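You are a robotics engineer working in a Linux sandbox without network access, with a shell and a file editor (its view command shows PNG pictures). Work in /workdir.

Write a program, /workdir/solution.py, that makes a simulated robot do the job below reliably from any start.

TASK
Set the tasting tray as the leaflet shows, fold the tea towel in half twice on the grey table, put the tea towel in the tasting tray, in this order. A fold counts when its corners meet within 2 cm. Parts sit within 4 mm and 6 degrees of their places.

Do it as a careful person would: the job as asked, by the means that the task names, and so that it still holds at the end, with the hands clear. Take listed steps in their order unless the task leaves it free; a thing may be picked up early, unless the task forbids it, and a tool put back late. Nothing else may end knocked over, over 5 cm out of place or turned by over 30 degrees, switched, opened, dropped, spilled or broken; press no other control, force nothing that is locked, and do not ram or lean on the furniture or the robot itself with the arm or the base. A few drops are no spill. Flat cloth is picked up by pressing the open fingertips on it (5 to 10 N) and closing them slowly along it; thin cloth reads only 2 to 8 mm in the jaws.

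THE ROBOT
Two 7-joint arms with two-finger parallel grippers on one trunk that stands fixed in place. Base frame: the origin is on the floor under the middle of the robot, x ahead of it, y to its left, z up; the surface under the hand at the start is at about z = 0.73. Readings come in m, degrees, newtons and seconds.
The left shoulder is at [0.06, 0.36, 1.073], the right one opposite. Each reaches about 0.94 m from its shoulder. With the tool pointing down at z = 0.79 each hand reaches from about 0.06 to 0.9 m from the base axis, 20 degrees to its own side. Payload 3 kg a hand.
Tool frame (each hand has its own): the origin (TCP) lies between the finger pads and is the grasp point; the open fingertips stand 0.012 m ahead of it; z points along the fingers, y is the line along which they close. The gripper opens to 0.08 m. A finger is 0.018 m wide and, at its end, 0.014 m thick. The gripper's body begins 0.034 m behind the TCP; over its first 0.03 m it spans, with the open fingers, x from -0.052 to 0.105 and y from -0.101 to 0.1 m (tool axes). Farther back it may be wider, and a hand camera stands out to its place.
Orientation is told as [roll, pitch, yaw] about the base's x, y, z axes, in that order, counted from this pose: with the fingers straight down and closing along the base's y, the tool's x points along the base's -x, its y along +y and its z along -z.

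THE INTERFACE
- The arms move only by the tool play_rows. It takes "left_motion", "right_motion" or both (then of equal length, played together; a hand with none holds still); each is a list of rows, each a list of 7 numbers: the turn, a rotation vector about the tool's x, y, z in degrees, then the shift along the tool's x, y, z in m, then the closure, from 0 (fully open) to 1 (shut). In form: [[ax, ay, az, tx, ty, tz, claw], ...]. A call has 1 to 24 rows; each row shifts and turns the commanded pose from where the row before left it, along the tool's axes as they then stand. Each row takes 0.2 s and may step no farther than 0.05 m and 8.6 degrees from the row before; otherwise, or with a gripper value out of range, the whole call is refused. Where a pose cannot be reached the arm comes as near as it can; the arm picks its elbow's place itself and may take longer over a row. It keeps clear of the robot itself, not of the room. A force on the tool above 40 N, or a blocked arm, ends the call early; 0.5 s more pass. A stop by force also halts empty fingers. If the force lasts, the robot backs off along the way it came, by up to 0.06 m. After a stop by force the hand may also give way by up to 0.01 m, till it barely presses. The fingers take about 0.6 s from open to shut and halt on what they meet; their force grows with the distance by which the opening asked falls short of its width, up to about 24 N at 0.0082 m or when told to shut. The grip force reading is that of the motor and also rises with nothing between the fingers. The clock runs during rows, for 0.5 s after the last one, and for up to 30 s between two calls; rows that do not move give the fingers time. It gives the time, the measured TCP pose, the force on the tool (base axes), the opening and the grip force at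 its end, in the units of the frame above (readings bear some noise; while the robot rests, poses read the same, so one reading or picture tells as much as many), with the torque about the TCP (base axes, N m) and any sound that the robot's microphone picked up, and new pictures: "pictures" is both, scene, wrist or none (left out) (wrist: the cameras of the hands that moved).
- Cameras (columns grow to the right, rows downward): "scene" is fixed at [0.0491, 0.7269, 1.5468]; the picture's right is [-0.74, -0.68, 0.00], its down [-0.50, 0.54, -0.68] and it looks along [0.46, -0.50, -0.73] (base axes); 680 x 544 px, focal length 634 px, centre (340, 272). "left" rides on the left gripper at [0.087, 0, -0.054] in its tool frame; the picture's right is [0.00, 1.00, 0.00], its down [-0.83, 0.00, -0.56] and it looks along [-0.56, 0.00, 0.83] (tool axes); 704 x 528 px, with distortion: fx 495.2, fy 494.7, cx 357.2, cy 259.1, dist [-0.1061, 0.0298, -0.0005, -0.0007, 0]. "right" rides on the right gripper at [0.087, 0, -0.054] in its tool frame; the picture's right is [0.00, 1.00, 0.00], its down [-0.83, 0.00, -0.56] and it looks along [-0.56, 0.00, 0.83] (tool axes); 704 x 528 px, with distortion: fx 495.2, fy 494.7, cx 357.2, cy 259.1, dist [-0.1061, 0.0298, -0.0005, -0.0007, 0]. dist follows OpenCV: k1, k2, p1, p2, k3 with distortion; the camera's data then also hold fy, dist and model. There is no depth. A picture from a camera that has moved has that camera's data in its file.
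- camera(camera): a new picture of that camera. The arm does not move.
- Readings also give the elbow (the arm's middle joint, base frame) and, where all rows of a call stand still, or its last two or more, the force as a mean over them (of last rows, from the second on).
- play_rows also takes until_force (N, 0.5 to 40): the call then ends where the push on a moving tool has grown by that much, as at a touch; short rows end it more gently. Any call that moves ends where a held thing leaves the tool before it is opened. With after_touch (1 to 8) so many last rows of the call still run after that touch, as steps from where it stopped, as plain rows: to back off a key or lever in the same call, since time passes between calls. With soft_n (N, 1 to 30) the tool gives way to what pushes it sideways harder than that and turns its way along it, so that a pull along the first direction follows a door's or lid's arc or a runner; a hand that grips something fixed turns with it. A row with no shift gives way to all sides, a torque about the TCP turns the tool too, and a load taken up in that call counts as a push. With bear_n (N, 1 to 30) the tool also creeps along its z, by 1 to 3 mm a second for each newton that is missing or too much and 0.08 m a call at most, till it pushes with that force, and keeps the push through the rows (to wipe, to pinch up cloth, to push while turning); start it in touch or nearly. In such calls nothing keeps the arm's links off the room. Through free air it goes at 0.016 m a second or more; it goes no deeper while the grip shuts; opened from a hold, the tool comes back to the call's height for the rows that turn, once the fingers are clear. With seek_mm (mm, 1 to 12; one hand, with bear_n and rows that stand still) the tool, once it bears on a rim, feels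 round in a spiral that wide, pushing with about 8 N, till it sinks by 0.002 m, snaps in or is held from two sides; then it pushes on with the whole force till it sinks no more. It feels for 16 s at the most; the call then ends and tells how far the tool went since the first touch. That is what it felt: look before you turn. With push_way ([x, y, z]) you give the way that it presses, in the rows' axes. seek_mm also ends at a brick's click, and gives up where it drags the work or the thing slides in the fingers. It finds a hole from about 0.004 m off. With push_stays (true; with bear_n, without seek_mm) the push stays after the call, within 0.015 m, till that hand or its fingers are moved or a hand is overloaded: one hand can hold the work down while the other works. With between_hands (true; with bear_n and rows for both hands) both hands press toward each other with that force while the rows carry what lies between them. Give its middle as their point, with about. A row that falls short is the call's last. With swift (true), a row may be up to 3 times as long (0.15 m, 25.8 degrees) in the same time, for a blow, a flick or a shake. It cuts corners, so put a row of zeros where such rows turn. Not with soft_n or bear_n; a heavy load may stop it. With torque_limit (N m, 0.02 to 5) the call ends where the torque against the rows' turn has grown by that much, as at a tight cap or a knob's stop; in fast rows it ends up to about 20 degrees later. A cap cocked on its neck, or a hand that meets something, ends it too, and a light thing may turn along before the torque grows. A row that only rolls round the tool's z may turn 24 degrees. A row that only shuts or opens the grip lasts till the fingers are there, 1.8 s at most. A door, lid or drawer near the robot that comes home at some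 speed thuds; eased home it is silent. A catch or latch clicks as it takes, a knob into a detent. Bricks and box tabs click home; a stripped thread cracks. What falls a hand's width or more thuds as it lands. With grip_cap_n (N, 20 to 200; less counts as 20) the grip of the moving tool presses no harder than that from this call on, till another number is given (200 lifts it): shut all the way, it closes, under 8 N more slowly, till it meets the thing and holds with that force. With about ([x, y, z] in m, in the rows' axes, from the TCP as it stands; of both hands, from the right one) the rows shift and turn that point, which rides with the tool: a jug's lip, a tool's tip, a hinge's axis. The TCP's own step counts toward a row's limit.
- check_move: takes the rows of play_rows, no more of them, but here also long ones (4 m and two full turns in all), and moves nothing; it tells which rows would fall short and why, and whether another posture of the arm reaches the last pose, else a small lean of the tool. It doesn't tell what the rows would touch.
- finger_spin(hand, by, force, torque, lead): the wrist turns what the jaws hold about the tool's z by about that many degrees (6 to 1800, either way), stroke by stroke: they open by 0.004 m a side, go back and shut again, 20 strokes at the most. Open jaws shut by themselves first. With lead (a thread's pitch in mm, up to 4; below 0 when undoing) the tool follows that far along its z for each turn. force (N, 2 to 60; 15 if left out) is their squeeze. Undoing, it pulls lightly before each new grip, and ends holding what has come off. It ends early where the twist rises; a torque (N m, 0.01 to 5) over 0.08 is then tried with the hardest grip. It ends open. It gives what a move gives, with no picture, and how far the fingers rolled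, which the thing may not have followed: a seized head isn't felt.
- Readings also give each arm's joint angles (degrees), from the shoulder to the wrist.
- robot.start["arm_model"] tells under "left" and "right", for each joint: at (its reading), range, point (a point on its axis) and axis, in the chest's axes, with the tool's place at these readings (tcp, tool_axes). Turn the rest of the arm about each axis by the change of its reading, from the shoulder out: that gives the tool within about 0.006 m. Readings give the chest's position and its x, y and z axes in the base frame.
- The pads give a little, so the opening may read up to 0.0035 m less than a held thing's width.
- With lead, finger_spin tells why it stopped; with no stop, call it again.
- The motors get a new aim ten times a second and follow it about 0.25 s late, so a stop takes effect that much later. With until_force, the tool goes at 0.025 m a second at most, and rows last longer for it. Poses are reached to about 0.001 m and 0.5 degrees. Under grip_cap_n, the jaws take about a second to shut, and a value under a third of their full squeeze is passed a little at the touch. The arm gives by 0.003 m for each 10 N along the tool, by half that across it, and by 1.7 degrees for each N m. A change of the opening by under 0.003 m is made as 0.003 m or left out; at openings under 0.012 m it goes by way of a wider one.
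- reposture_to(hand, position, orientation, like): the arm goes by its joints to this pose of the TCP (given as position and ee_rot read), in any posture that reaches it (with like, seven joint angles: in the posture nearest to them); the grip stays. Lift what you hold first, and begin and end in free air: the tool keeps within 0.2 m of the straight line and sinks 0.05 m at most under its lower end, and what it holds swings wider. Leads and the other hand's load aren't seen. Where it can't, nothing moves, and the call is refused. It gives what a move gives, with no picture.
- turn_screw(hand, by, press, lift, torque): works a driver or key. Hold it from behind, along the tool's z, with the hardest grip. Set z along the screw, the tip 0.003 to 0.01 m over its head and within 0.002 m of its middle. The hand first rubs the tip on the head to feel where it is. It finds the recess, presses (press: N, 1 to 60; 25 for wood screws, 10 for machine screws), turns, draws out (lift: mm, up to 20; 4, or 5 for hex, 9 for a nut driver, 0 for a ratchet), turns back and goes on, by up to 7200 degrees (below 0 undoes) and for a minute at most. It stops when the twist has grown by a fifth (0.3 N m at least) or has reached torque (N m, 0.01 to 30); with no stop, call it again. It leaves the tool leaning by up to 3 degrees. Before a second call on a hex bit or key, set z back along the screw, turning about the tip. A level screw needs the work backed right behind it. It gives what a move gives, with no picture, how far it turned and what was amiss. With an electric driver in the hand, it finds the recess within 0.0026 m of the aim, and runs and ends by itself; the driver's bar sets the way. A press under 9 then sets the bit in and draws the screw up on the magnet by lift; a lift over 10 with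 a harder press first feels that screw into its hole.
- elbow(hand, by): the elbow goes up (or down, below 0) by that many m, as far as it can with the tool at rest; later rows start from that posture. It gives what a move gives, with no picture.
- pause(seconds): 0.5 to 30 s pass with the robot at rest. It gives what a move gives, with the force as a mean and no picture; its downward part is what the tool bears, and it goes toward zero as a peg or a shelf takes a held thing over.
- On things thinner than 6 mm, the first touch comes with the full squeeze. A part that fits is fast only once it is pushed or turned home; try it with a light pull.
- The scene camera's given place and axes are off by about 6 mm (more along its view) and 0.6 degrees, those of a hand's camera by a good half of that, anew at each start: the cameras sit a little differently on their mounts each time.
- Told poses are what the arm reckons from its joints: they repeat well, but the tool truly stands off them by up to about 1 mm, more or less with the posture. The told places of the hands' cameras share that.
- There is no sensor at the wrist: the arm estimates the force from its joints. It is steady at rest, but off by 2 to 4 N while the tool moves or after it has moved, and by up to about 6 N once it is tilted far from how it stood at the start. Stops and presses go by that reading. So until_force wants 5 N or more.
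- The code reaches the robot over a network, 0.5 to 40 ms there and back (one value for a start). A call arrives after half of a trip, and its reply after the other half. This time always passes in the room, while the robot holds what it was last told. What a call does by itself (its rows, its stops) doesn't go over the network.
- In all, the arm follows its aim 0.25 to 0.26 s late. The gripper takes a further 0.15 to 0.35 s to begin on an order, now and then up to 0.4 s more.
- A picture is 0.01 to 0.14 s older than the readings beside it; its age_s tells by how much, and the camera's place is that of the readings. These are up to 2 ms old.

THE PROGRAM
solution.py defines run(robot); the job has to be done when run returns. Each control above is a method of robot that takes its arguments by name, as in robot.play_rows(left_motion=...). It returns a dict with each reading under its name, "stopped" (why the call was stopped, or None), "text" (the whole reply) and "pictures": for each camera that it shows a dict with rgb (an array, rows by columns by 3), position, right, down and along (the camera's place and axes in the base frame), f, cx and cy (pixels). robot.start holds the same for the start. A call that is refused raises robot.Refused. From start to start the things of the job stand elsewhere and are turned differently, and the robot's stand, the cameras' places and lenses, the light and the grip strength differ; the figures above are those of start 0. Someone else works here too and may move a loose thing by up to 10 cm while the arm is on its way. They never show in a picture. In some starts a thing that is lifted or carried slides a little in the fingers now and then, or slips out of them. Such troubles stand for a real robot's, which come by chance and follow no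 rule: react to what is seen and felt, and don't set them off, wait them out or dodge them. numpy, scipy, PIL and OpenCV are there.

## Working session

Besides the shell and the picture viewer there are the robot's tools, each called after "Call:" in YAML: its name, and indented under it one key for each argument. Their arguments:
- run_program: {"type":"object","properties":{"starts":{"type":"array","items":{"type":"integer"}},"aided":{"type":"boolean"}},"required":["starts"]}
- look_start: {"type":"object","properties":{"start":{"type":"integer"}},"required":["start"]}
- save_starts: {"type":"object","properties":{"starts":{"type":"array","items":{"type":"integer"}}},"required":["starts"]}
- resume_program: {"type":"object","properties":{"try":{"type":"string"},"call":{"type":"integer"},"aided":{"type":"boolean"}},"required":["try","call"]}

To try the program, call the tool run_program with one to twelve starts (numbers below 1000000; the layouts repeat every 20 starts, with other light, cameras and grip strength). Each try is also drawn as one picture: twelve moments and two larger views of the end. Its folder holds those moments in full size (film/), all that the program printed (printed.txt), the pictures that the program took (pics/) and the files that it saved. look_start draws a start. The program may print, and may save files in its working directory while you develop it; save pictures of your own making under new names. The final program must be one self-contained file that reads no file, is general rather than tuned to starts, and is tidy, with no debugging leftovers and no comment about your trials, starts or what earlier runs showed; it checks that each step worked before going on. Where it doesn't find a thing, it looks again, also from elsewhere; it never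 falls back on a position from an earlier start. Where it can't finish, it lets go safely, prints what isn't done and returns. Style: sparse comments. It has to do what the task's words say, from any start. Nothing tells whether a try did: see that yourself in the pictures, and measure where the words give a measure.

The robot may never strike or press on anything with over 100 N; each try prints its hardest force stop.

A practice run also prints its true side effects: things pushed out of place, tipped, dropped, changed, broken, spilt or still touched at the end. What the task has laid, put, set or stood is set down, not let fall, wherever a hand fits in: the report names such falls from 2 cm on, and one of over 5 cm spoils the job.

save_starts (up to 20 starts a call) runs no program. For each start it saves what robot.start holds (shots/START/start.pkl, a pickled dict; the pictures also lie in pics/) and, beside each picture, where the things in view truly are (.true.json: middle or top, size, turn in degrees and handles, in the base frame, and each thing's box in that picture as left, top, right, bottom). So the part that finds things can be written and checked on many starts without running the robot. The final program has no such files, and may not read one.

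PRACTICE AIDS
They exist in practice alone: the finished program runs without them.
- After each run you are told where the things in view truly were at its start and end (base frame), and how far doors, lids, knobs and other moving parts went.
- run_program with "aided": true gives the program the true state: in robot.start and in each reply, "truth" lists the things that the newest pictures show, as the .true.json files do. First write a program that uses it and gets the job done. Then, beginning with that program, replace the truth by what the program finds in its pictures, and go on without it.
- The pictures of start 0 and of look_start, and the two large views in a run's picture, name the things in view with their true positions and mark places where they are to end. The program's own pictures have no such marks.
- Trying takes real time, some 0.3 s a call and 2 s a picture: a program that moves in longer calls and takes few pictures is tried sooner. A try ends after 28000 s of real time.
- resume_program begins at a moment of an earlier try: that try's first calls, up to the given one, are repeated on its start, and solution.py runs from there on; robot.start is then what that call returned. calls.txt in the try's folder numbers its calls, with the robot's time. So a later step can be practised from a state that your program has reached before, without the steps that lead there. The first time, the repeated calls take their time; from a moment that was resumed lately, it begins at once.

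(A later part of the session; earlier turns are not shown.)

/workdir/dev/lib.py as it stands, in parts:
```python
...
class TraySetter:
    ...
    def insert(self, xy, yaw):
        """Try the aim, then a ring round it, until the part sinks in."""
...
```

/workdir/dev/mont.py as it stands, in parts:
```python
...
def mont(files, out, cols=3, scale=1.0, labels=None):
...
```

```bash
cd /workdir; for s in 11 16 17; do echo "== $s"; sed -n '/TRAYDONE/,$p' runs/043_start$s/log.txt | grep -v 'mount\|press\|edge\|pinched' | sed 's/T\[\[.*\]\] o/o/; s/\[\[.*\]\]$//' | cut -c5-140; done
```

```text
== 11
  199 #185 TRAYDONE (0.21399999999999997, -1.86019653227127e-15) (0.625, 0.013963541449179741) [0.205 0.46 ]
  208 #188 LOOK 0 area 0.0244 True [291.  93. 253.  43.] rag 49 o0.19 S275/275 
  208 #188   tip left [315. 161.] 102 -59
  238 #201   tail [455.  70.] 0.403 o0.27 S420/420
  245 #204   tip left [455.  70.] 67 -61
  276 #217   tail [441.  71.] 0.402 o0.31 S404/401
  282 #220   tip left [441.  71.] 98 -47
  318 #234   tail [549.  94.] 0.391 o0.33 S380/379
  318 #234   tip right [549.  94.] 102 -2
  338 #243   span 0.37 [0.0024, 0.0029]
  353 #250 LOOK 0 area 0.1134 True [269. 441. 255. 433.] rag 20 o0.87 S497/497 
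  353 #250   tip left [237. 450.] 101 21
  386 #264   tail [491.  19.] 0.456 o0.42 S472/472
  386 #264   tip right [491.  19.] 96 65
  405 #273   span 0.51 [0.0026, 0.0029]
  421 #280 LOOK 0 area 0.0740 True [281. 210. 277. 514.] rag 55 o0.57 S485/485 
  447 #293   span 0.425 [0.0019, 0.0024]
  473 #301 LOOK 0 area 0.1235 True [294. 437. 276. 421.] rag 10 o0.95 S516/516 
  492 #311 TROUBLE the towel is not in the fingers
  507 #320 LOOK 0 area 0.1236 True [272. 435. 287. 433.] rag 7 o0.95 S522/521 
  516 #323 TROUBLE the right hand did not arrive (None)
  527 #329 LOOK 0 area 0.1240 True [273. 436. 287. 434.] rag 7 o0.95 S522/521 
  527 #329   tip left [247.  44.] 97 -89
  563 #343   tail [510.  93.] 0.384 o0.35 S372/371
  570 #346   tip left [510.  93.] 98 -45
  602 #360   tail [512.  68.] 0.409 o0.36 S400/400
  608 #363   tip left [512.  68.] 94 -14
  644 #377   tail [496.  56.] 0.419 o0.40 S389/387
  644 #377   tip right [496.  56.] 115 57
  663 #386   span 0.448 [0.0029, 0.0026]
  679 #393 LOOK 0 area 0.0742 True [278. 428.  64. 484.] rag 41 o0.57 S492/492 
  712 #406   span 0.44 [0.0026, 0.0032]
  738 #414 LOOK 0 area 0.1008 True [269. 423. 214. 431.] rag 22 o0.77 S447/447 
  747 #417 TROUBLE the right hand did not arrive (None)
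  760 #423 LOOK 0 area 0.1006 True [270. 426. 212. 431.] rag 23 o0.77 S447/447 
  769 #426 TROUBLE the right hand did not arrive (None)
  781 #432 LOOK 0 area 0.1009 True [269. 418. 213. 432.] rag 22 o0.77 S447/447 
  781 #432   tip left [239. 485.] 83 -11
  813 #446   tail [408.  25.] 0.45 o0.50 S426/424
  813 #446   tip right [408.  25.] 144 29
  836 #456   span 0.536 [0.002, 0.0026]
== 16
  207 #190 TRAYDONE (0.46399999999999997, -1.86019653227127e-15) (0.887, 0.006981430430494594) [0.175 0.39 ]
  215 #193 LOOK 0 area 0.0288 True [179. 103. 272. 230.] rag 47 o0.22 S293/292 
  215 #193   tip left [524. 187.] 99 -40
  246 #207   tail [664.  -0.] 0.421 o0.34 S450/448
  246 #207   tip right [664.  -0.] 87 35
  265 #216   span 0.446 [0.0037, 0.0026]
  281 #224 LOOK 0 area 0.0596 True [ 46. 355. 271. 435.] rag 30 o0.47 S450/450 
  281 #224   tip left [500. 359.] 92 -2
  315 #238   tail [614.  -3.] 0.421 o0.34 S358/357
  315 #238   tip right [614.  -3.] 83 36
  340 #247   span 0.475 [0.0019, 0.0026]
  361 #256 LOOK 0 area 0.0721 True [239. 181. 282. 449.] rag 48 o0.56 S403/403 
  387 #269   span 0.443 [0.0027, 0.0034]
  404 #277 LOOK 0 area 0.0723 True [235. 211. 284. 467.] rag 55 o0.56 S420/420 
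  429 #290   span 0.477 [0.0045, 0.003]
  445 #298 LOOK 0 area 0.0722 True [232. 218. 279. 472.] rag 55 o0.56 S433/433 
  476 #311   span 0.365 [0.0046, 0.0026]
  493 #319 LOOK 0 area 0.1050 True [257. 386. 289. 377.] rag 18 o0.79 S437/437 
  493 #319   tip left [480. 296.] 127 -67
  530 #333   tail [603. -22.] 0.44 o0.33 S416/415
  530 #333   tip right [603. -22.] 70 37
  557 #342   span 0.449 [0.0051, 0.0037]
  574 #350 LOOK 0 area 0.0698 True [229. 215. 285. 467.] rag 42 o0.54 S423/422 
  574 #350   tip left [ 512. -105.] 65 -75
  604 #363   tail [567.  48.] 0.373 o0.36 S347/344
  611 #366   tip left [567.  48.] 142 -56
  645 #379   tail [624.  76.] 0.342 o0.30 S334/333
  651 #382   tip left [624.  76.] 123 -29
  686 #396   tail [641.  68.] 0.351 o0.26 S365/365
  686 #396   tip right [641.  68.] 107 53
  709 #405   span 0.362 [0.0035, 0.0034]
  735 #414 LOOK 0 area 0.0793 True [127. 404. 236. 402.] rag 45 o0.60 S417/416 
  761 #427   span 0.413 [0.0038, 0.0029]
  778 #435 LOOK 0 area 0.0801 True [143. 445. 255. 407.] rag 43 o0.62 S449/449 
  803 #448   span 0.409 [0.0029, 0.0029]
== 17
  326 #288 TRAYDONE (0.41500000000000004, -0.006981430430498314) (0.804, -1.86019653227127e-15) [0.175 0.46 ]
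  337 #291 LOOK 0 area 0.0244 True [297. 104. 259.  44.] rag 39 o0.19 S284/284 
  337 #291   tip left [524.  74.] 98 -52
  372 #304   tail [ 518. -110.] 0.438 o0.47 S451/451
  372 #304   tip right [ 518. -110.] 93 19
  392 #313   span 0.495 [0.0029, 0.0025]
  408 #320 LOOK 0 area 0.0703 True [187. 246. 288. 470.] rag 37 o0.55 S490/490 
  438 #333   span 0.38 [0.0043, 0.0025]
  459 #340 LOOK 0 area 0.1171 True [266. 396. 290. 390.] rag 38 o0.89 S488/488 
  484 #353   span 0.377 [0.0032, 0.0025]
  504 #360 LOOK 0 area 0.1229 True [284. 440. 285. 416.] rag 13 o0.93 S521/521 
  531 #373   span 0.414 [0.0029, 0.0029]
  546 #380 LOOK 0 area 0.1251 True [274. 441. 284. 432.] rag 15 o0.96 S528/528 
  546 #380   tip left [416. 313.] 99 -81
  582 #394   tail [ 660. -129.] 0.465 o0.47 S487/486
  582 #394   tip right [ 660. -129.] 87 7
  600 #403   span 0.463 [0.0032, 0.0025]
  622 #413 LOOK 0 area 0.0727 True [251. 240. 238. 508.] rag 31 o0.57 S481/481 
  622 #413   tip left [429. 329.] 74 -26
  657 #427   tail [ 613. -102.] 0.431 o0.33 S428/428
  657 #427   tip right [ 613. -102.] 137 63
  676 #436   span 0.435 [0.0022, 0.0043]
  697 #443 LOOK 0 area 0.0509 True [171. 384.  48. 418.] rag 45 o0.40 S420/420 
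  697 #443   tip left [ 422. -131.] 97 -76
  730 #456   tail [499. -57.] 0.388 o0.33 S410/406
  736 #459   tip left [499. -57.] 84 -62
  767 #472   tail [647. -67.] 0.401 o0.38 S375/375
  773 #475   tip left [647. -67.] 114 -7
  806 #489   tail [517. -61.] 0.39 o0.33 S416/416
  806 #489   tip right [517. -61.] 91 16
  826 #498   span 0.393 [0.0029, 0.0029]
  842 #505 LOOK 0 area 0.0640 True [171. 354. 207. 425.] rag 47 o0.50 S436/436 
  868 #518   span 0.438 [0.0022, 0.0029]
  890 #526 LOOK 0 area 0.0483 True [186. 296. 210. 446.] rag 54 o0.37 S378/378 
  890 #526   tip left [ 428. -120.] 69 -79
  930 #539   tail [598. -66.] 0.393 o0.34 S413/413
  936 #542   tip left [598. -66.] 125 -49
  967 #556   tail [600. -55.] 0.382 o0.31 S358/357
  972 #559   tip left [600. -55.] 117 -53
 1002 #572   tail [661.  18.] 0.322 o0.30 S302/300
 1004 #575   tail [661.  12.] 0.328 o0.30 S302/300
```

```bash
cd /workdir; for s in 9 13 3; do echo "== $s"; sed -n '/TRAYDONE/,$p' runs/043_start$s/log.txt | grep -v 'mount\|press\|edge\|pinched' | sed 's/T\[\[.*\]\] o/o/; s/\[\[.*\]\]$//' | cut -c5-120; done
```

```text
== 9
  199 #179 TRAYDONE (0.2630000000000001, 0.006981430430494594) (0.677, 0.013963541449179741) [0.205 0.46 ]
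  207 #182 LOOK 0 area 0.0259 True [109. 280.  48. 262.] rag 29 o0.20 S270/270 
  207 #182   tip left [362. 184.] 101 -84
  239 #196   tail [422. 100.] 0.381 o0.40 S382/381
  245 #199   tip left [422. 100.] 92 -83
  276 #212   tail [538. 130.] 0.343 o0.32 S319/318
  283 #215   tip left [538. 130.] 155 -36
  315 #229   tail [533. 106.] 0.367 o0.34 S344/343
  315 #229   tip right [533. 106.] 118 68
  338 #238   span 0.379 [0.0028, 0.0025]
  355 #245 LOOK 0 area 0.0411 True [ 40. 424. 116. 448.] rag 54 o0.31 S393/393 
  355 #245   tip left [268. 468.] 92 -27
  388 #259   tail [504.  19.] 0.452 o0.48 S412/411
  388 #259   tip right [504.  19.] 162 41
  408 #268   span 0.5 [0.0025, 0.0028]
  424 #275 LOOK 0 area 0.0733 True [250. 206. 279. 483.] rag 62 o0.55 S434/434 
  459 #289   span 0.512 [0.0031, 0.0034]
  479 #296 LOOK 0 area 0.0733 True [257. 214. 283. 495.] rag 62 o0.56 S470/469 
  512 #309   span 0.41 [0.0031, 0.0025]
  527 #316 LOOK 0 area 0.1196 True [237. 427. 286. 389.] rag 37 o0.91 S517/517 
  527 #316   tip left [301.  41.] 96 -90
  559 #330   tail [545.  29.] 0.444 o0.40 S433/431
  559 #330   tip right [545.  29.] 96 38
  582 #340   span 0.547 [0.0076, 0.0022]
  602 #348 LOOK 0 area 0.0672 True [243. 194. 278. 490.] rag 41 o0.52 S481/480 
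  638 #361   span 0.398 [0.0025, 0.0028]
  654 #368 LOOK 0 area 0.1220 True [270. 435. 286. 400.] rag 23 o0.92 S519/519 
  676 #378 TROUBLE the towel is not in the fingers
  689 #386 LOOK 0 area 0.1182 True [255. 432. 285. 407.] rag 20 o0.90 S526/526 
  716 #399   span 0.415 [0.0028, 0.0028]
  731 #406 LOOK 0 area 0.1212 True [257. 435. 267. 423.] rag 18 o0.92 S523/523 
  731 #406   tip left [300. 462.] 75 -1
  764 #420   tail [542.  38.] 0.435 o0.27 S459/458
  764 #420   tip right [542.  38.] 97 53
  786 #430   span 0.546 [0.002, 0.0022]
  801 #437 LOOK 0 area 0.0663 True [ 47. 429. 276. 521.] rag 29 o0.51 S526/526 
  801 #437   tip left [349. 507.] 100 -59
  832 #451   tail [428.  37.] 0.441 o0.37 S441/441
  832 #451   tip right [428.  37.] 130 34
  853 #460   span 0.481 [0.0025, 0.0034]
== 13
  214 #184 TRAYDONE (0.3640000000000001, -1.86019653227127e-15) (0.78, -1.86019653227127e-15) [0.175 0.46 ]
  222 #187 LOOK 0 area 0.0248 True [269. 137. 233. 115.] rag 52 o0.19 S279/279 
  222 #187   tip left [422.  55.] 102 -13
  257 #201   tail [ 497. -109.] 0.43 o0.34 S451/451
  257 #201   tip right [ 497. -109.] 104 10
  282 #210   span 0.486 [0.003, 0.0022]
  303 #219 LOOK 0 area 0.0659 True [228. 243. 274. 489.] rag 37 o0.51 S502/502 
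  333 #232   span 0.433 [0.0033, 0.0026]
  354 #240 LOOK 0 area 0.1257 True [284. 436. 292. 448.] rag 18 o0.96 S535/535 
  354 #240   flat [0.01  0.001 0.004 0.002] [-10.   4.] 0.01 0.01
  367 #248 LOOK 0 area 0.1254 True [280. 437. 290. 442.] rag 15 o0.95 S533/533 
  367 #248   flat [0.008 0.001 0.003 0.001] [-7.  1.] 0.01 0.01
  380 #256 LOOK 0 area 0.1250 True [278. 437. 290. 440.] rag 17 o0.95 S532/532 
  380 #256   flat [0.009 0.001 0.003 0.002] [-4.  0.] 0.01 0.01
  392 #264 LOOK 0 area 0.1252 True [278. 437. 290. 439.] rag 18 o0.95 S531/531 
  392 #264   flat [0.009 0.001 0.004 0.002] [-2.  1.] 0.01 0.01
  404 #272 LOOK 0 area 0.1254 True [279. 437. 291. 440.] rag 17 o0.95 S531/531 
  404 #272   flat [0.009 0.001 0.003 0.001] [-2.  0.] 0.01 0.01
  416 #280 LOOK 0 area 0.1253 True [278. 437. 290. 439.] rag 17 o0.95 S531/531 
  416 #280   flat [0.008 0.001 0.003 0.002] [-2. -0.] 0.01 0.01
  428 #288 LOOK 0 area 0.1252 True [279. 437. 290. 439.] rag 16 o0.95 S531/531 
  428 #288   flat [0.009 0.001 0.003 0.001] [-2.  2.] 0.01 0.01
  446 #298 LOOK 0 area 0.1251 True [278. 437. 291. 439.] rag 17 o0.95 S532/532 
  473 #311   span 0.425 [0.003, 0.003]
  490 #319 LOOK 0 area 0.1240 True [275. 444. 289. 443.] rag 13 o0.94 S524/524 
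  490 #319   flat [0.008 0.003 0.003 0.005] [-5. -9.] 0.01 0.01
  522 #342 LOOK 1 area 0.0631 True [134. 437. 147. 452.] rag 8 o0.48 S438/437 
  550 #359 LOOK 2 area 0.0336 True [147. 247.  80. 225.] rag 28 o0.26 S66/66 
  565 #365 TROUBLE the towel is not in the fingers
  570 #369 LOOK 2 area 0.0335 True [149. 244.  87. 227.] rag 26 o0.26 S66/66 
  586 #375 TROUBLE the towel is not in the fingers
  590 #379 LOOK 2 area 0.0334 True [149. 242.  89. 225.] rag 26 o0.26 S66/65 
  601 #385 TROUBLE the towel is not in the fingers
  606 #389 LOOK 2 area 0.0331 True [145. 239.  91. 225.] rag 27 o0.26 S66/66 
  622 #395 TROUBLE the towel is not in the fingers
  626 #399 LOOK 2 area 0.0328 True [148. 236.  96. 225.] rag 22 o0.25 S66/66 
  671 #418 LOOK 2 area 0.0438 True [149. 291. 180. 237.] rag 34 o0.33 S210/210 
  701 #431 LOOK 2 area 0.0190 True [145. 178. 102. 109.] rag 19 o0.15 S141/141 
  734 #445   tail [516.  89.] 0.231 o0.26 S215/215
  737 #448   tail [515.  87.] 0.233 o0.26 S215/215
  743 #451   tip left [515.  87.] 105 -54
  777 #465   tail [550. -37.] 0.358 o0.38 S354/353
  783 #468   tip left [550. -37.] 103 -9
  819 #482   tail [557. -93.] 0.414 o0.50 S401/401
  819 #482   tip right [557. -93.] 122 28
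  842 #491   span 0.419 [0.003, 0.0033]
== 3
  221 #189 TRAYDONE (0.365, 0.006981430430494594) (0.776, -1.86019653227127e-15) [0.175 0.32 ]
  230 #192 LOOK 0 area 0.0250 True [270.  57. 264.  60.] rag 45 o0.19 S269/269 
  230 #192   tip left [460. 229.] 107 -20
  263 #206   tail [473.  51.] 0.422 o0.33 S442/441
  269 #209   tip left [473.  51.] 102 -69
  302 #222   tail [513.  51.] 0.42 o0.34 S423/422
  308 #225   tip left [513.  51.] 78 -51
  339 #238   tail [437. 116.] 0.364 o0.32 S316/315
  339 #238   tip right [437. 116.] 101 14
  359 #247   span 0.383 [0.003, 0.0033]
  380 #255 LOOK 0 area 0.0835 True [263. 434.  98. 406.] rag 37 o0.63 S430/430 
  412 #268   span 0.434 [0.003, 0.0099]
  428 #276 LOOK 0 area 0.0905 True [278. 435. 145. 433.] rag 17 o0.70 S510/510 
  460 #289   span 0.458 [0.002, 0.0036]
  475 #296 LOOK 0 area 0.0930 True [271. 435. 163. 454.] rag 17 o0.71 S513/513 
  502 #309   span 0.465 [0.0017, 0.0026]
  517 #316 LOOK 0 area 0.0941 True [273. 432. 165. 453.] rag 16 o0.72 S515/515 
  517 #316   tip left [407. 348.] 70 -4
  550 #330   tail [503.  24.] 0.447 o0.45 S449/447
  550 #330   tip right [503.  24.] 118 59
  572 #340   span 0.554 [0.0026, 0.0026]
  588 #348 LOOK 0 area 0.0644 True [279. 201. 251. 523.] rag 51 o0.50 S509/509 
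  613 #361   span 0.414 [0.0026, 0.0026]
  636 #370 LOOK 0 area 0.1245 True [286. 446. 275. 434.] rag 11 o0.95 S532/532 
  636 #370   flat [0.001 0.002 0.002 0.002] [-12.   9.] 0.01 0.04
  679 #393 LOOK 1 area 0.0548 True [130. 437.  94. 441.] rag 21 o0.42 S436/436 
  714 #407   tail [531. 102.] 0.369 o0.43 S365/365
  720 #410   tip left [531. 102.] 102 -37
  750 #424   tail [649.  91.] 0.401 o0.42 S365/364
  756 #427   tip left [649.  91.] 105 0
  792 #441   tail [488.  86.] 0.386 o0.35 S382/382
  792 #441   tip right [488.  86.] 105 19
  816 #450   span 0.388 [0.0033, 0.0026]
```

```bash
cd /workdir; cat dev/t6.py; cat dev/dat.py; ls runs/043_start3/pics | tr '\n' ' ' | cut -c1-1500
```

```text
import sys; sys.path.insert(0,'/workdir/dev')
import lib; lib.note=lambda *a: print(*a) if VERB else None
from load import *
import pickle
VERB=False
exec(open('/workdir/dev/states.py').readline())
def tray_of(run):
    f=f'/workdir/runs/{run}/state.pkl'
    if os.path.exists(f): s=pickle.load(open(f,'rb')); return Tray(np.array(s[0]),s[1])
    k=run.split('_')[1]
    for n,s in STATES.items():
        if n.split('_')[1]==k: return Tray(np.array(s[0]),s[1])
    return Tray(np.array([.3,-.6]),0)
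def draw(run,v,half=None,quad=False,height=.003,scale=1):
    c=v.place+v.pose()[1][:,2]*(v.place[2]-TABLE)/-v.pose()[1][2,2]
    g=Grid.around(c,.42,.001); cl=Cloth(v,g,tray_of(run),height)
    rgb,ok=v.chart(g,height); im=np.ascontiguousarray((rgb*ok[...,None]).astype(np.uint8)[...,::-1])
    im=cv2.resize(im,None,fx=scale,fy=scale)
    px=lambda p: tuple(int(round((x+.5)*scale-.5)) for x in g.index(p)[::-1])
    for p in cl.outline[::3]: cv2.circle(im,px(p),0,(255,0,255),-1)
    for t in cl.tips(): cv2.line(im,px(t.point),px(t.point+.02*t.inward),(0,255,255),1); cv2.putText(im,str(int(t.angle)),px(t.point-.012*t.inward),0,.4,(0,255,255))
    e=cl.long_edge()
    if e: cv2.line(im,px(e[0].point),px(e[1].point),(255,255,0),1)
    if quad:
        q=cl.corners()
        for p in q: cv2.circle(im,px(p),4,(0,0,255),1)
    m=np.array(px(cl.middle)); h=(np.array(half or (.19,.26))*1000*scale).astype(int)
    im=np.pad(im,((600,600),(600,600),(0,0)))[m[1]+600-h[0]:m[1]+600+h[0],m[0]+600-h[1]:m[0]+600+h[1]]
    return cl,np.ascontiguousarray(im)
if __name__=='__main__':
    out=[];names=[]; VERB=True
    for a in sys.argv[1:]:
        run,ks=a.split('@'); S,log=load(run)
        for k in ks.split(','):
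            k=[c for c in S if S[c].hand=='left'][0] if k=='L' else int(k)
            cl,im=draw(run,S[k].view(),quad=True); out.append(im); names.append(f'{run}@{k}')
            q=cl.corners(); print(names[-1],'area %.4f'%cl.area,cl.whole,np.array([dist(q[i],q[i-1]) for i in range(4)])*1e3,'rag %.1f'%(cl.raggedness(q)*1e3))
    mont(out,'/workdir/view/a.png',3,1,names)
import json,sys,numpy as np
def rows(run): return [json.loads(l) for l in open(f'/workdir/runs/{run}/data.txt')]
mm=lambda a: str((np.array(a)*1e3).round().astype(int).tolist()).replace(' ','')
if __name__=='__main__':
    for d in rows(sys.argv[1]):
        if len(sys.argv)>2 and not int(sys.argv[2])<=d['n']<=int(sys.argv[3]): continue
        hs=[mm(np.array(d[h][:3])-[0,0,.73])+' w%.1f'%(d[h][6]*1e3) for h in ('left','right') if d[h][2]<.9]
        if d['tag']=='seen': print(d['n'],'seen',mm(d['guess']),d['seen'] and mm(d['seen']))
        elif d['tag']!='flat': print(d['n'],d['tag'],mm(np.array(d['T'])-[0,0,.73]),*hs)
000_left.json 000_left.png 000_right.json 000_right.png 000_scene.json 000_scene.png 003_right.json 003_right.png 006_right.json 006_right.png 008_right.json 008_right.png 011_right.json 011_right.png 014_right.json 014_right.png 016_right.json 016_right.png 020_left.json 020_left.png 023_left.json 023_left.png 025_left.json 025_left.png 029_right.json 029_right.png 032_right.json 032_right.png 034_right.json 034_right.png 037_right.json 037_right.png 041_right.json 041_right.png 045_right.json 045_right.png 047_right.json 047_right.png 052_right.json 052_right.png 056_right.json 056_right.png 059_right.json 059_right.png 061_right.json 061_right.png 064_right.json 064_right.png 066_right.json 066_right.png 071_right.json 071_right.png 074_right.json 074_right.png 077_right.json 077_right.png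 083_right.json 083_right.png 087_right.json 087_right.png 090_right.json 090_right.png 092_right.json 092_right.png 095_right.json 095_right.png 097_right.json 097_right.png 103_right.json 103_right.png 105_right.json 105_right.png 108_right.json 108_right.png 110_right.json 110_right.png 114_right.json 114_right.png 118_right.json 118_right.png 120_right.json 120_right.png 124_right.json 124_right.png 129_right.json 129_right.png 131_right.json 131_right.png 133_right.json 133_right.png 136_right.json 136_right.png 138_right.json 138_right.png 142_right.json 142_right.png 146_right.json 146_right.png 148_right.json 148_right.png 152_right.json 152_right.png 157_right.json 157_right.png 
```

```bash
cd /workdir; python3 dev/t6.py 043_start3@192,255,276,296,348,393 043_start16@256,277,319 043_start13@240,342,359 2>&1 | grep -v edge | tail -12
```

```text
043_start3@192 area 0.0250 True [ 58.3 268.4  54.4 266.8] rag 47.1
043_start3@255 area 0.0834 True [419.6 262.3 434.7  95.2] rag 37.8
043_start3@276 area 0.0905 True [433.6 277.4 435.8 144.3] rag 16.6
043_start3@296 area 0.0929 True [453.8 271.5 434.8 162.1] rag 18.0
043_start3@348 area 0.0644 True [523.2 278.6 200.2 252.2] rag 52.6
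043_start3@393 area 0.0548 True [441.3 130.8 436.2  94.3] rag 21.0
043_start16@256 area 0.0721 True [446.7 240.5 180.6 279. ] rag 48.8
043_start16@277 area 0.0724 True [466.7 234.3 211.4 283.3] rag 54.4
043_start16@319 area 0.1050 True [376.7 256.7 385.4 288.9] rag 18.8
043_start13@240 area 0.1257 True [447.9 284.3 435.7 291.9] rag 17.5
043_start13@342 area 0.0631 True [452.5 134.3 437.2 148.1] rag 9.3
043_start13@359 area 0.0336 True [224.6 147.7 247.4  79.5] rag 27.9
```

View /workdir/view/a.png

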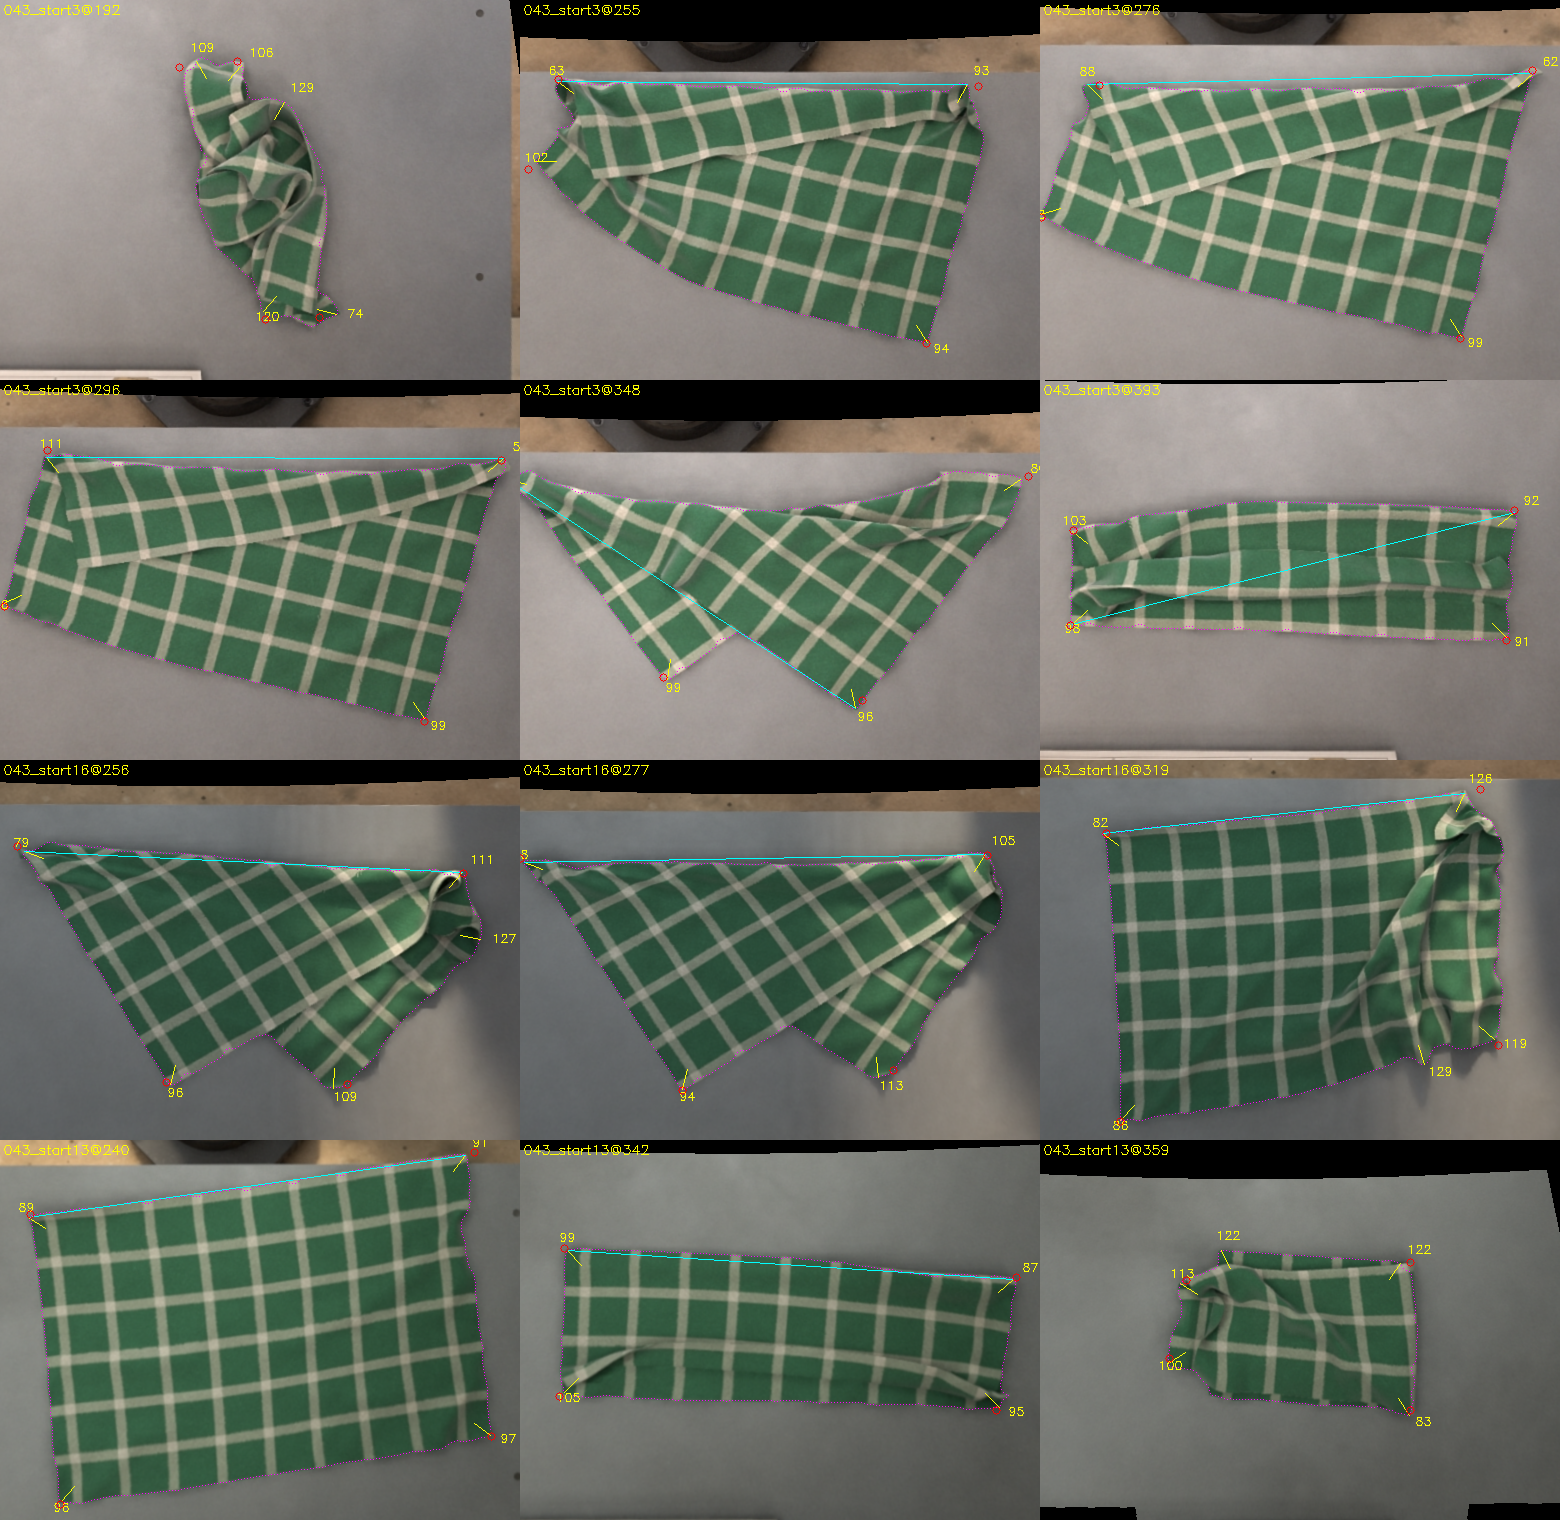

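```bash
cd /workdir; cat dev/mont.py; ls runs/043_start3/pics | grep scene.png | tr '\n' ' '; ls runs/043_start3/film; which gcc cc g++ clang tcc; python3 -c "import numba" ; python3 -c "import torch"; python3 -c "import sklearn"; pip list 2>/dev/null | head -40
```

```text
import sys, cv2, numpy as np
def mont(files, out, cols=3, scale=1.0, labels=None):
    ims=[cv2.imread(f) if isinstance(f,str) else f for f in files]
    ims=[cv2.resize(i,None,fx=scale,fy=scale,interpolation=cv2.INTER_AREA if scale<1 else cv2.INTER_CUBIC) for i in ims]
    h=max(i.shape[0] for i in ims); w=max(i.shape[1] for i in ims)
    rows=(len(ims)+cols-1)//cols
    M=np.zeros((rows*h,cols*w,3),np.uint8)
    for k,i in enumerate(ims):
        r,c=divmod(k,cols); M[r*h:r*h+i.shape[0],c*w:c*w+i.shape[1]]=i
        lab=labels[k] if labels else (files[k][-32:] if isinstance(files[k],str) else str(k))
        cv2.putText(M,str(lab),(c*w+3,r*h+14),0,0.45,(0,255,255),1)
    cv2.imwrite(out,M)
if __name__=='__main__':
    mont(sys.argv[4:],sys.argv[1],int(sys.argv[2]),float(sys.argv[3]))
000_scene.png 238_scene.png 256_scene.png 274_scene.png 374_scene.png 428_scene.png 430_scene.png 434_scene.png 455_scene.png 472_scene.png 490_scene.png 00_0s.png
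01_40s.png
02_85s.png
03_125s.png
04_181s.png
05_257s.png
06_359s.png
07_502s.png
08_613s.png
09_662s.png
10_751s.png
11_825s.pngwhich: no gcc in (/usr/local/sbin:/usr/local/bin:/usr/sbin:/usr/bin:/sbin:/bin)
which: no cc in (/usr/local/sbin:/usr/local/bin:/usr/sbin:/usr/bin:/sbin:/bin)
which: no g++ in (/usr/local/sbin:/usr/local/bin:/usr/sbin:/usr/bin:/sbin:/bin)
which: no clang in (/usr/local/sbin:/usr/local/bin:/usr/sbin:/usr/bin:/sbin:/bin)
which: no tcc in (/usr/local/sbin:/usr/local/bin:/usr/sbin:/usr/bin:/sbin:/bin)
Traceback (most recent call last):
  File "<string>", line 1, in <module>
    import numba
ModuleNotFoundError: No module named 'numba'
Traceback (most recent call last):
  File "<string>", line 1, in <module>
    import torch
ModuleNotFoundError: No module named 'torch'
Traceback (most recent call last):
  File "<string>", line 1, in <module>
    import sklearn
ModuleNotFoundError: No module named 'sklearn'
```

```bash
cd /workdir; ls runs/043_start3/pics | grep png | sed 's/.png//' | awk -F_ '$1>185' | tr '\n' ' '; echo; sed -n 190,240p runs/043_start3/calls.txt | cut -c1-60 | grep -n camera; cat dev/load.py
```

```text
186_right 189_right 191_right 193_right 195_right 200_right 203_right 205_right 209_right 214_right 216_right 218_right 222_left 237_right 238_scene 255_right 256_scene 273_right 274_scene 293_left 316_left 338_left 359_left 373_right 374_scene 393_left 416_left 428_scene 430_scene 431_left 432_right 434_scene 440_left 454_right 455_scene 471_right 472_scene 489_right 490_scene 
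3:192 229.7 s camera
16:205 262.6 s camera
17:206 263.0 s camera
32:221 302.0 s camera
33:222 302.4 s camera
48:237 339.1 s camera
49:238 339.3 s camera
import sys,os,re,json,cv2,numpy as np
sys.path.insert(0,'/workdir/dev')
from lib import *
from mont import mont
np.set_printoptions(precision=1,suppress=True,linewidth=220)
def nums(s): return np.array([float(x) for x in s.replace(',',' ').split()])
class Shot:
    def view(s):
        j=json.load(open(s.file[:-4]+'.json')); j['rgb']=cv2.imread(s.file)[...,::-1]
        v=View(j,s.lens,s.w,s.mount); v.tcp=v.hand[:3,3]; v.axes=v.hand[:3,:3]; return v
def load(run):
    d=f'/workdir/runs/{run}'
    fs=[f for f in sorted(os.listdir(d+'/pics'),key=lambda f:int(f.split('_')[0])) if f.endswith('.png') and not f.startswith('000')]
    mount={h:np.zeros(6) for h in HANDS}
    log=open(d+'/log.txt').read().splitlines()
    for l in log:
        m=re.search(r'mount (\w+) \[([^]]*)\]',l)
        if m: mount[m[1]]=nums(m[2])*1e-3
    last={}; out={}
    fs=fs[-sum(' camera {' in l for l in open(d+'/trace.txt')):]
    import pickle
    k=int(run.split('start')[1])
    if os.path.exists(d+'/lens.pkl'): lens=pickle.load(open(d+'/lens.pkl','rb'))
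    else:
        class R: start=pickle.load(open(f'/workdir/shots/{k}/start.pkl','rb'))
        lens=Arms(R).lens
    for l in open(d+'/trace.txt'):
        for m in re.finditer(r'([LR])\[\d+ \[[^]]*\] c[\d.]+\] p\[([^]]*)\] r\[([^]]*)\] f\[[^]]*\] w([\d.]+)',l):
            last['left' if m[1]=='L' else 'right']=(nums(m[2]),nums(m[3]),float(m[4]))
        m=re.match(r"#(\d+) [\d.]+ camera \{'camera': '(\w+)'",l)
        if m:
            s=Shot(); s.file=f'{d}/pics/{fs.pop(0)}'; s.hand=m[2]
            if m[2] in last:
                s.p,s.r,s.w=last[m[2]]; s.mount=mount[m[2]]; s.lens=lens[m[2]]; out[int(m[1])]=s
    return out,log
```

```bash
cd /workdir; python3 - <<'E'
import sys; sys.path.insert(0,'dev')
from mont import mont
import os,cv2
fs=[]
for s in (3,9,11,17):
    d=f'runs/043_start{s}/pics'; L=sorted([f for f in os.listdir(d) if f.endswith('.png')],key=lambda f:int(f.split('_')[0]))
    k=[i for i,f in enumerate(L) if 'scene' in f and i>5 and 'right' in L[i-1]]
    fs+=[d+'/'+L[i-1] for i in k[:3]]
mont(fs,'view/a.png',3,0.72)
E
```

```text
(no output)
```

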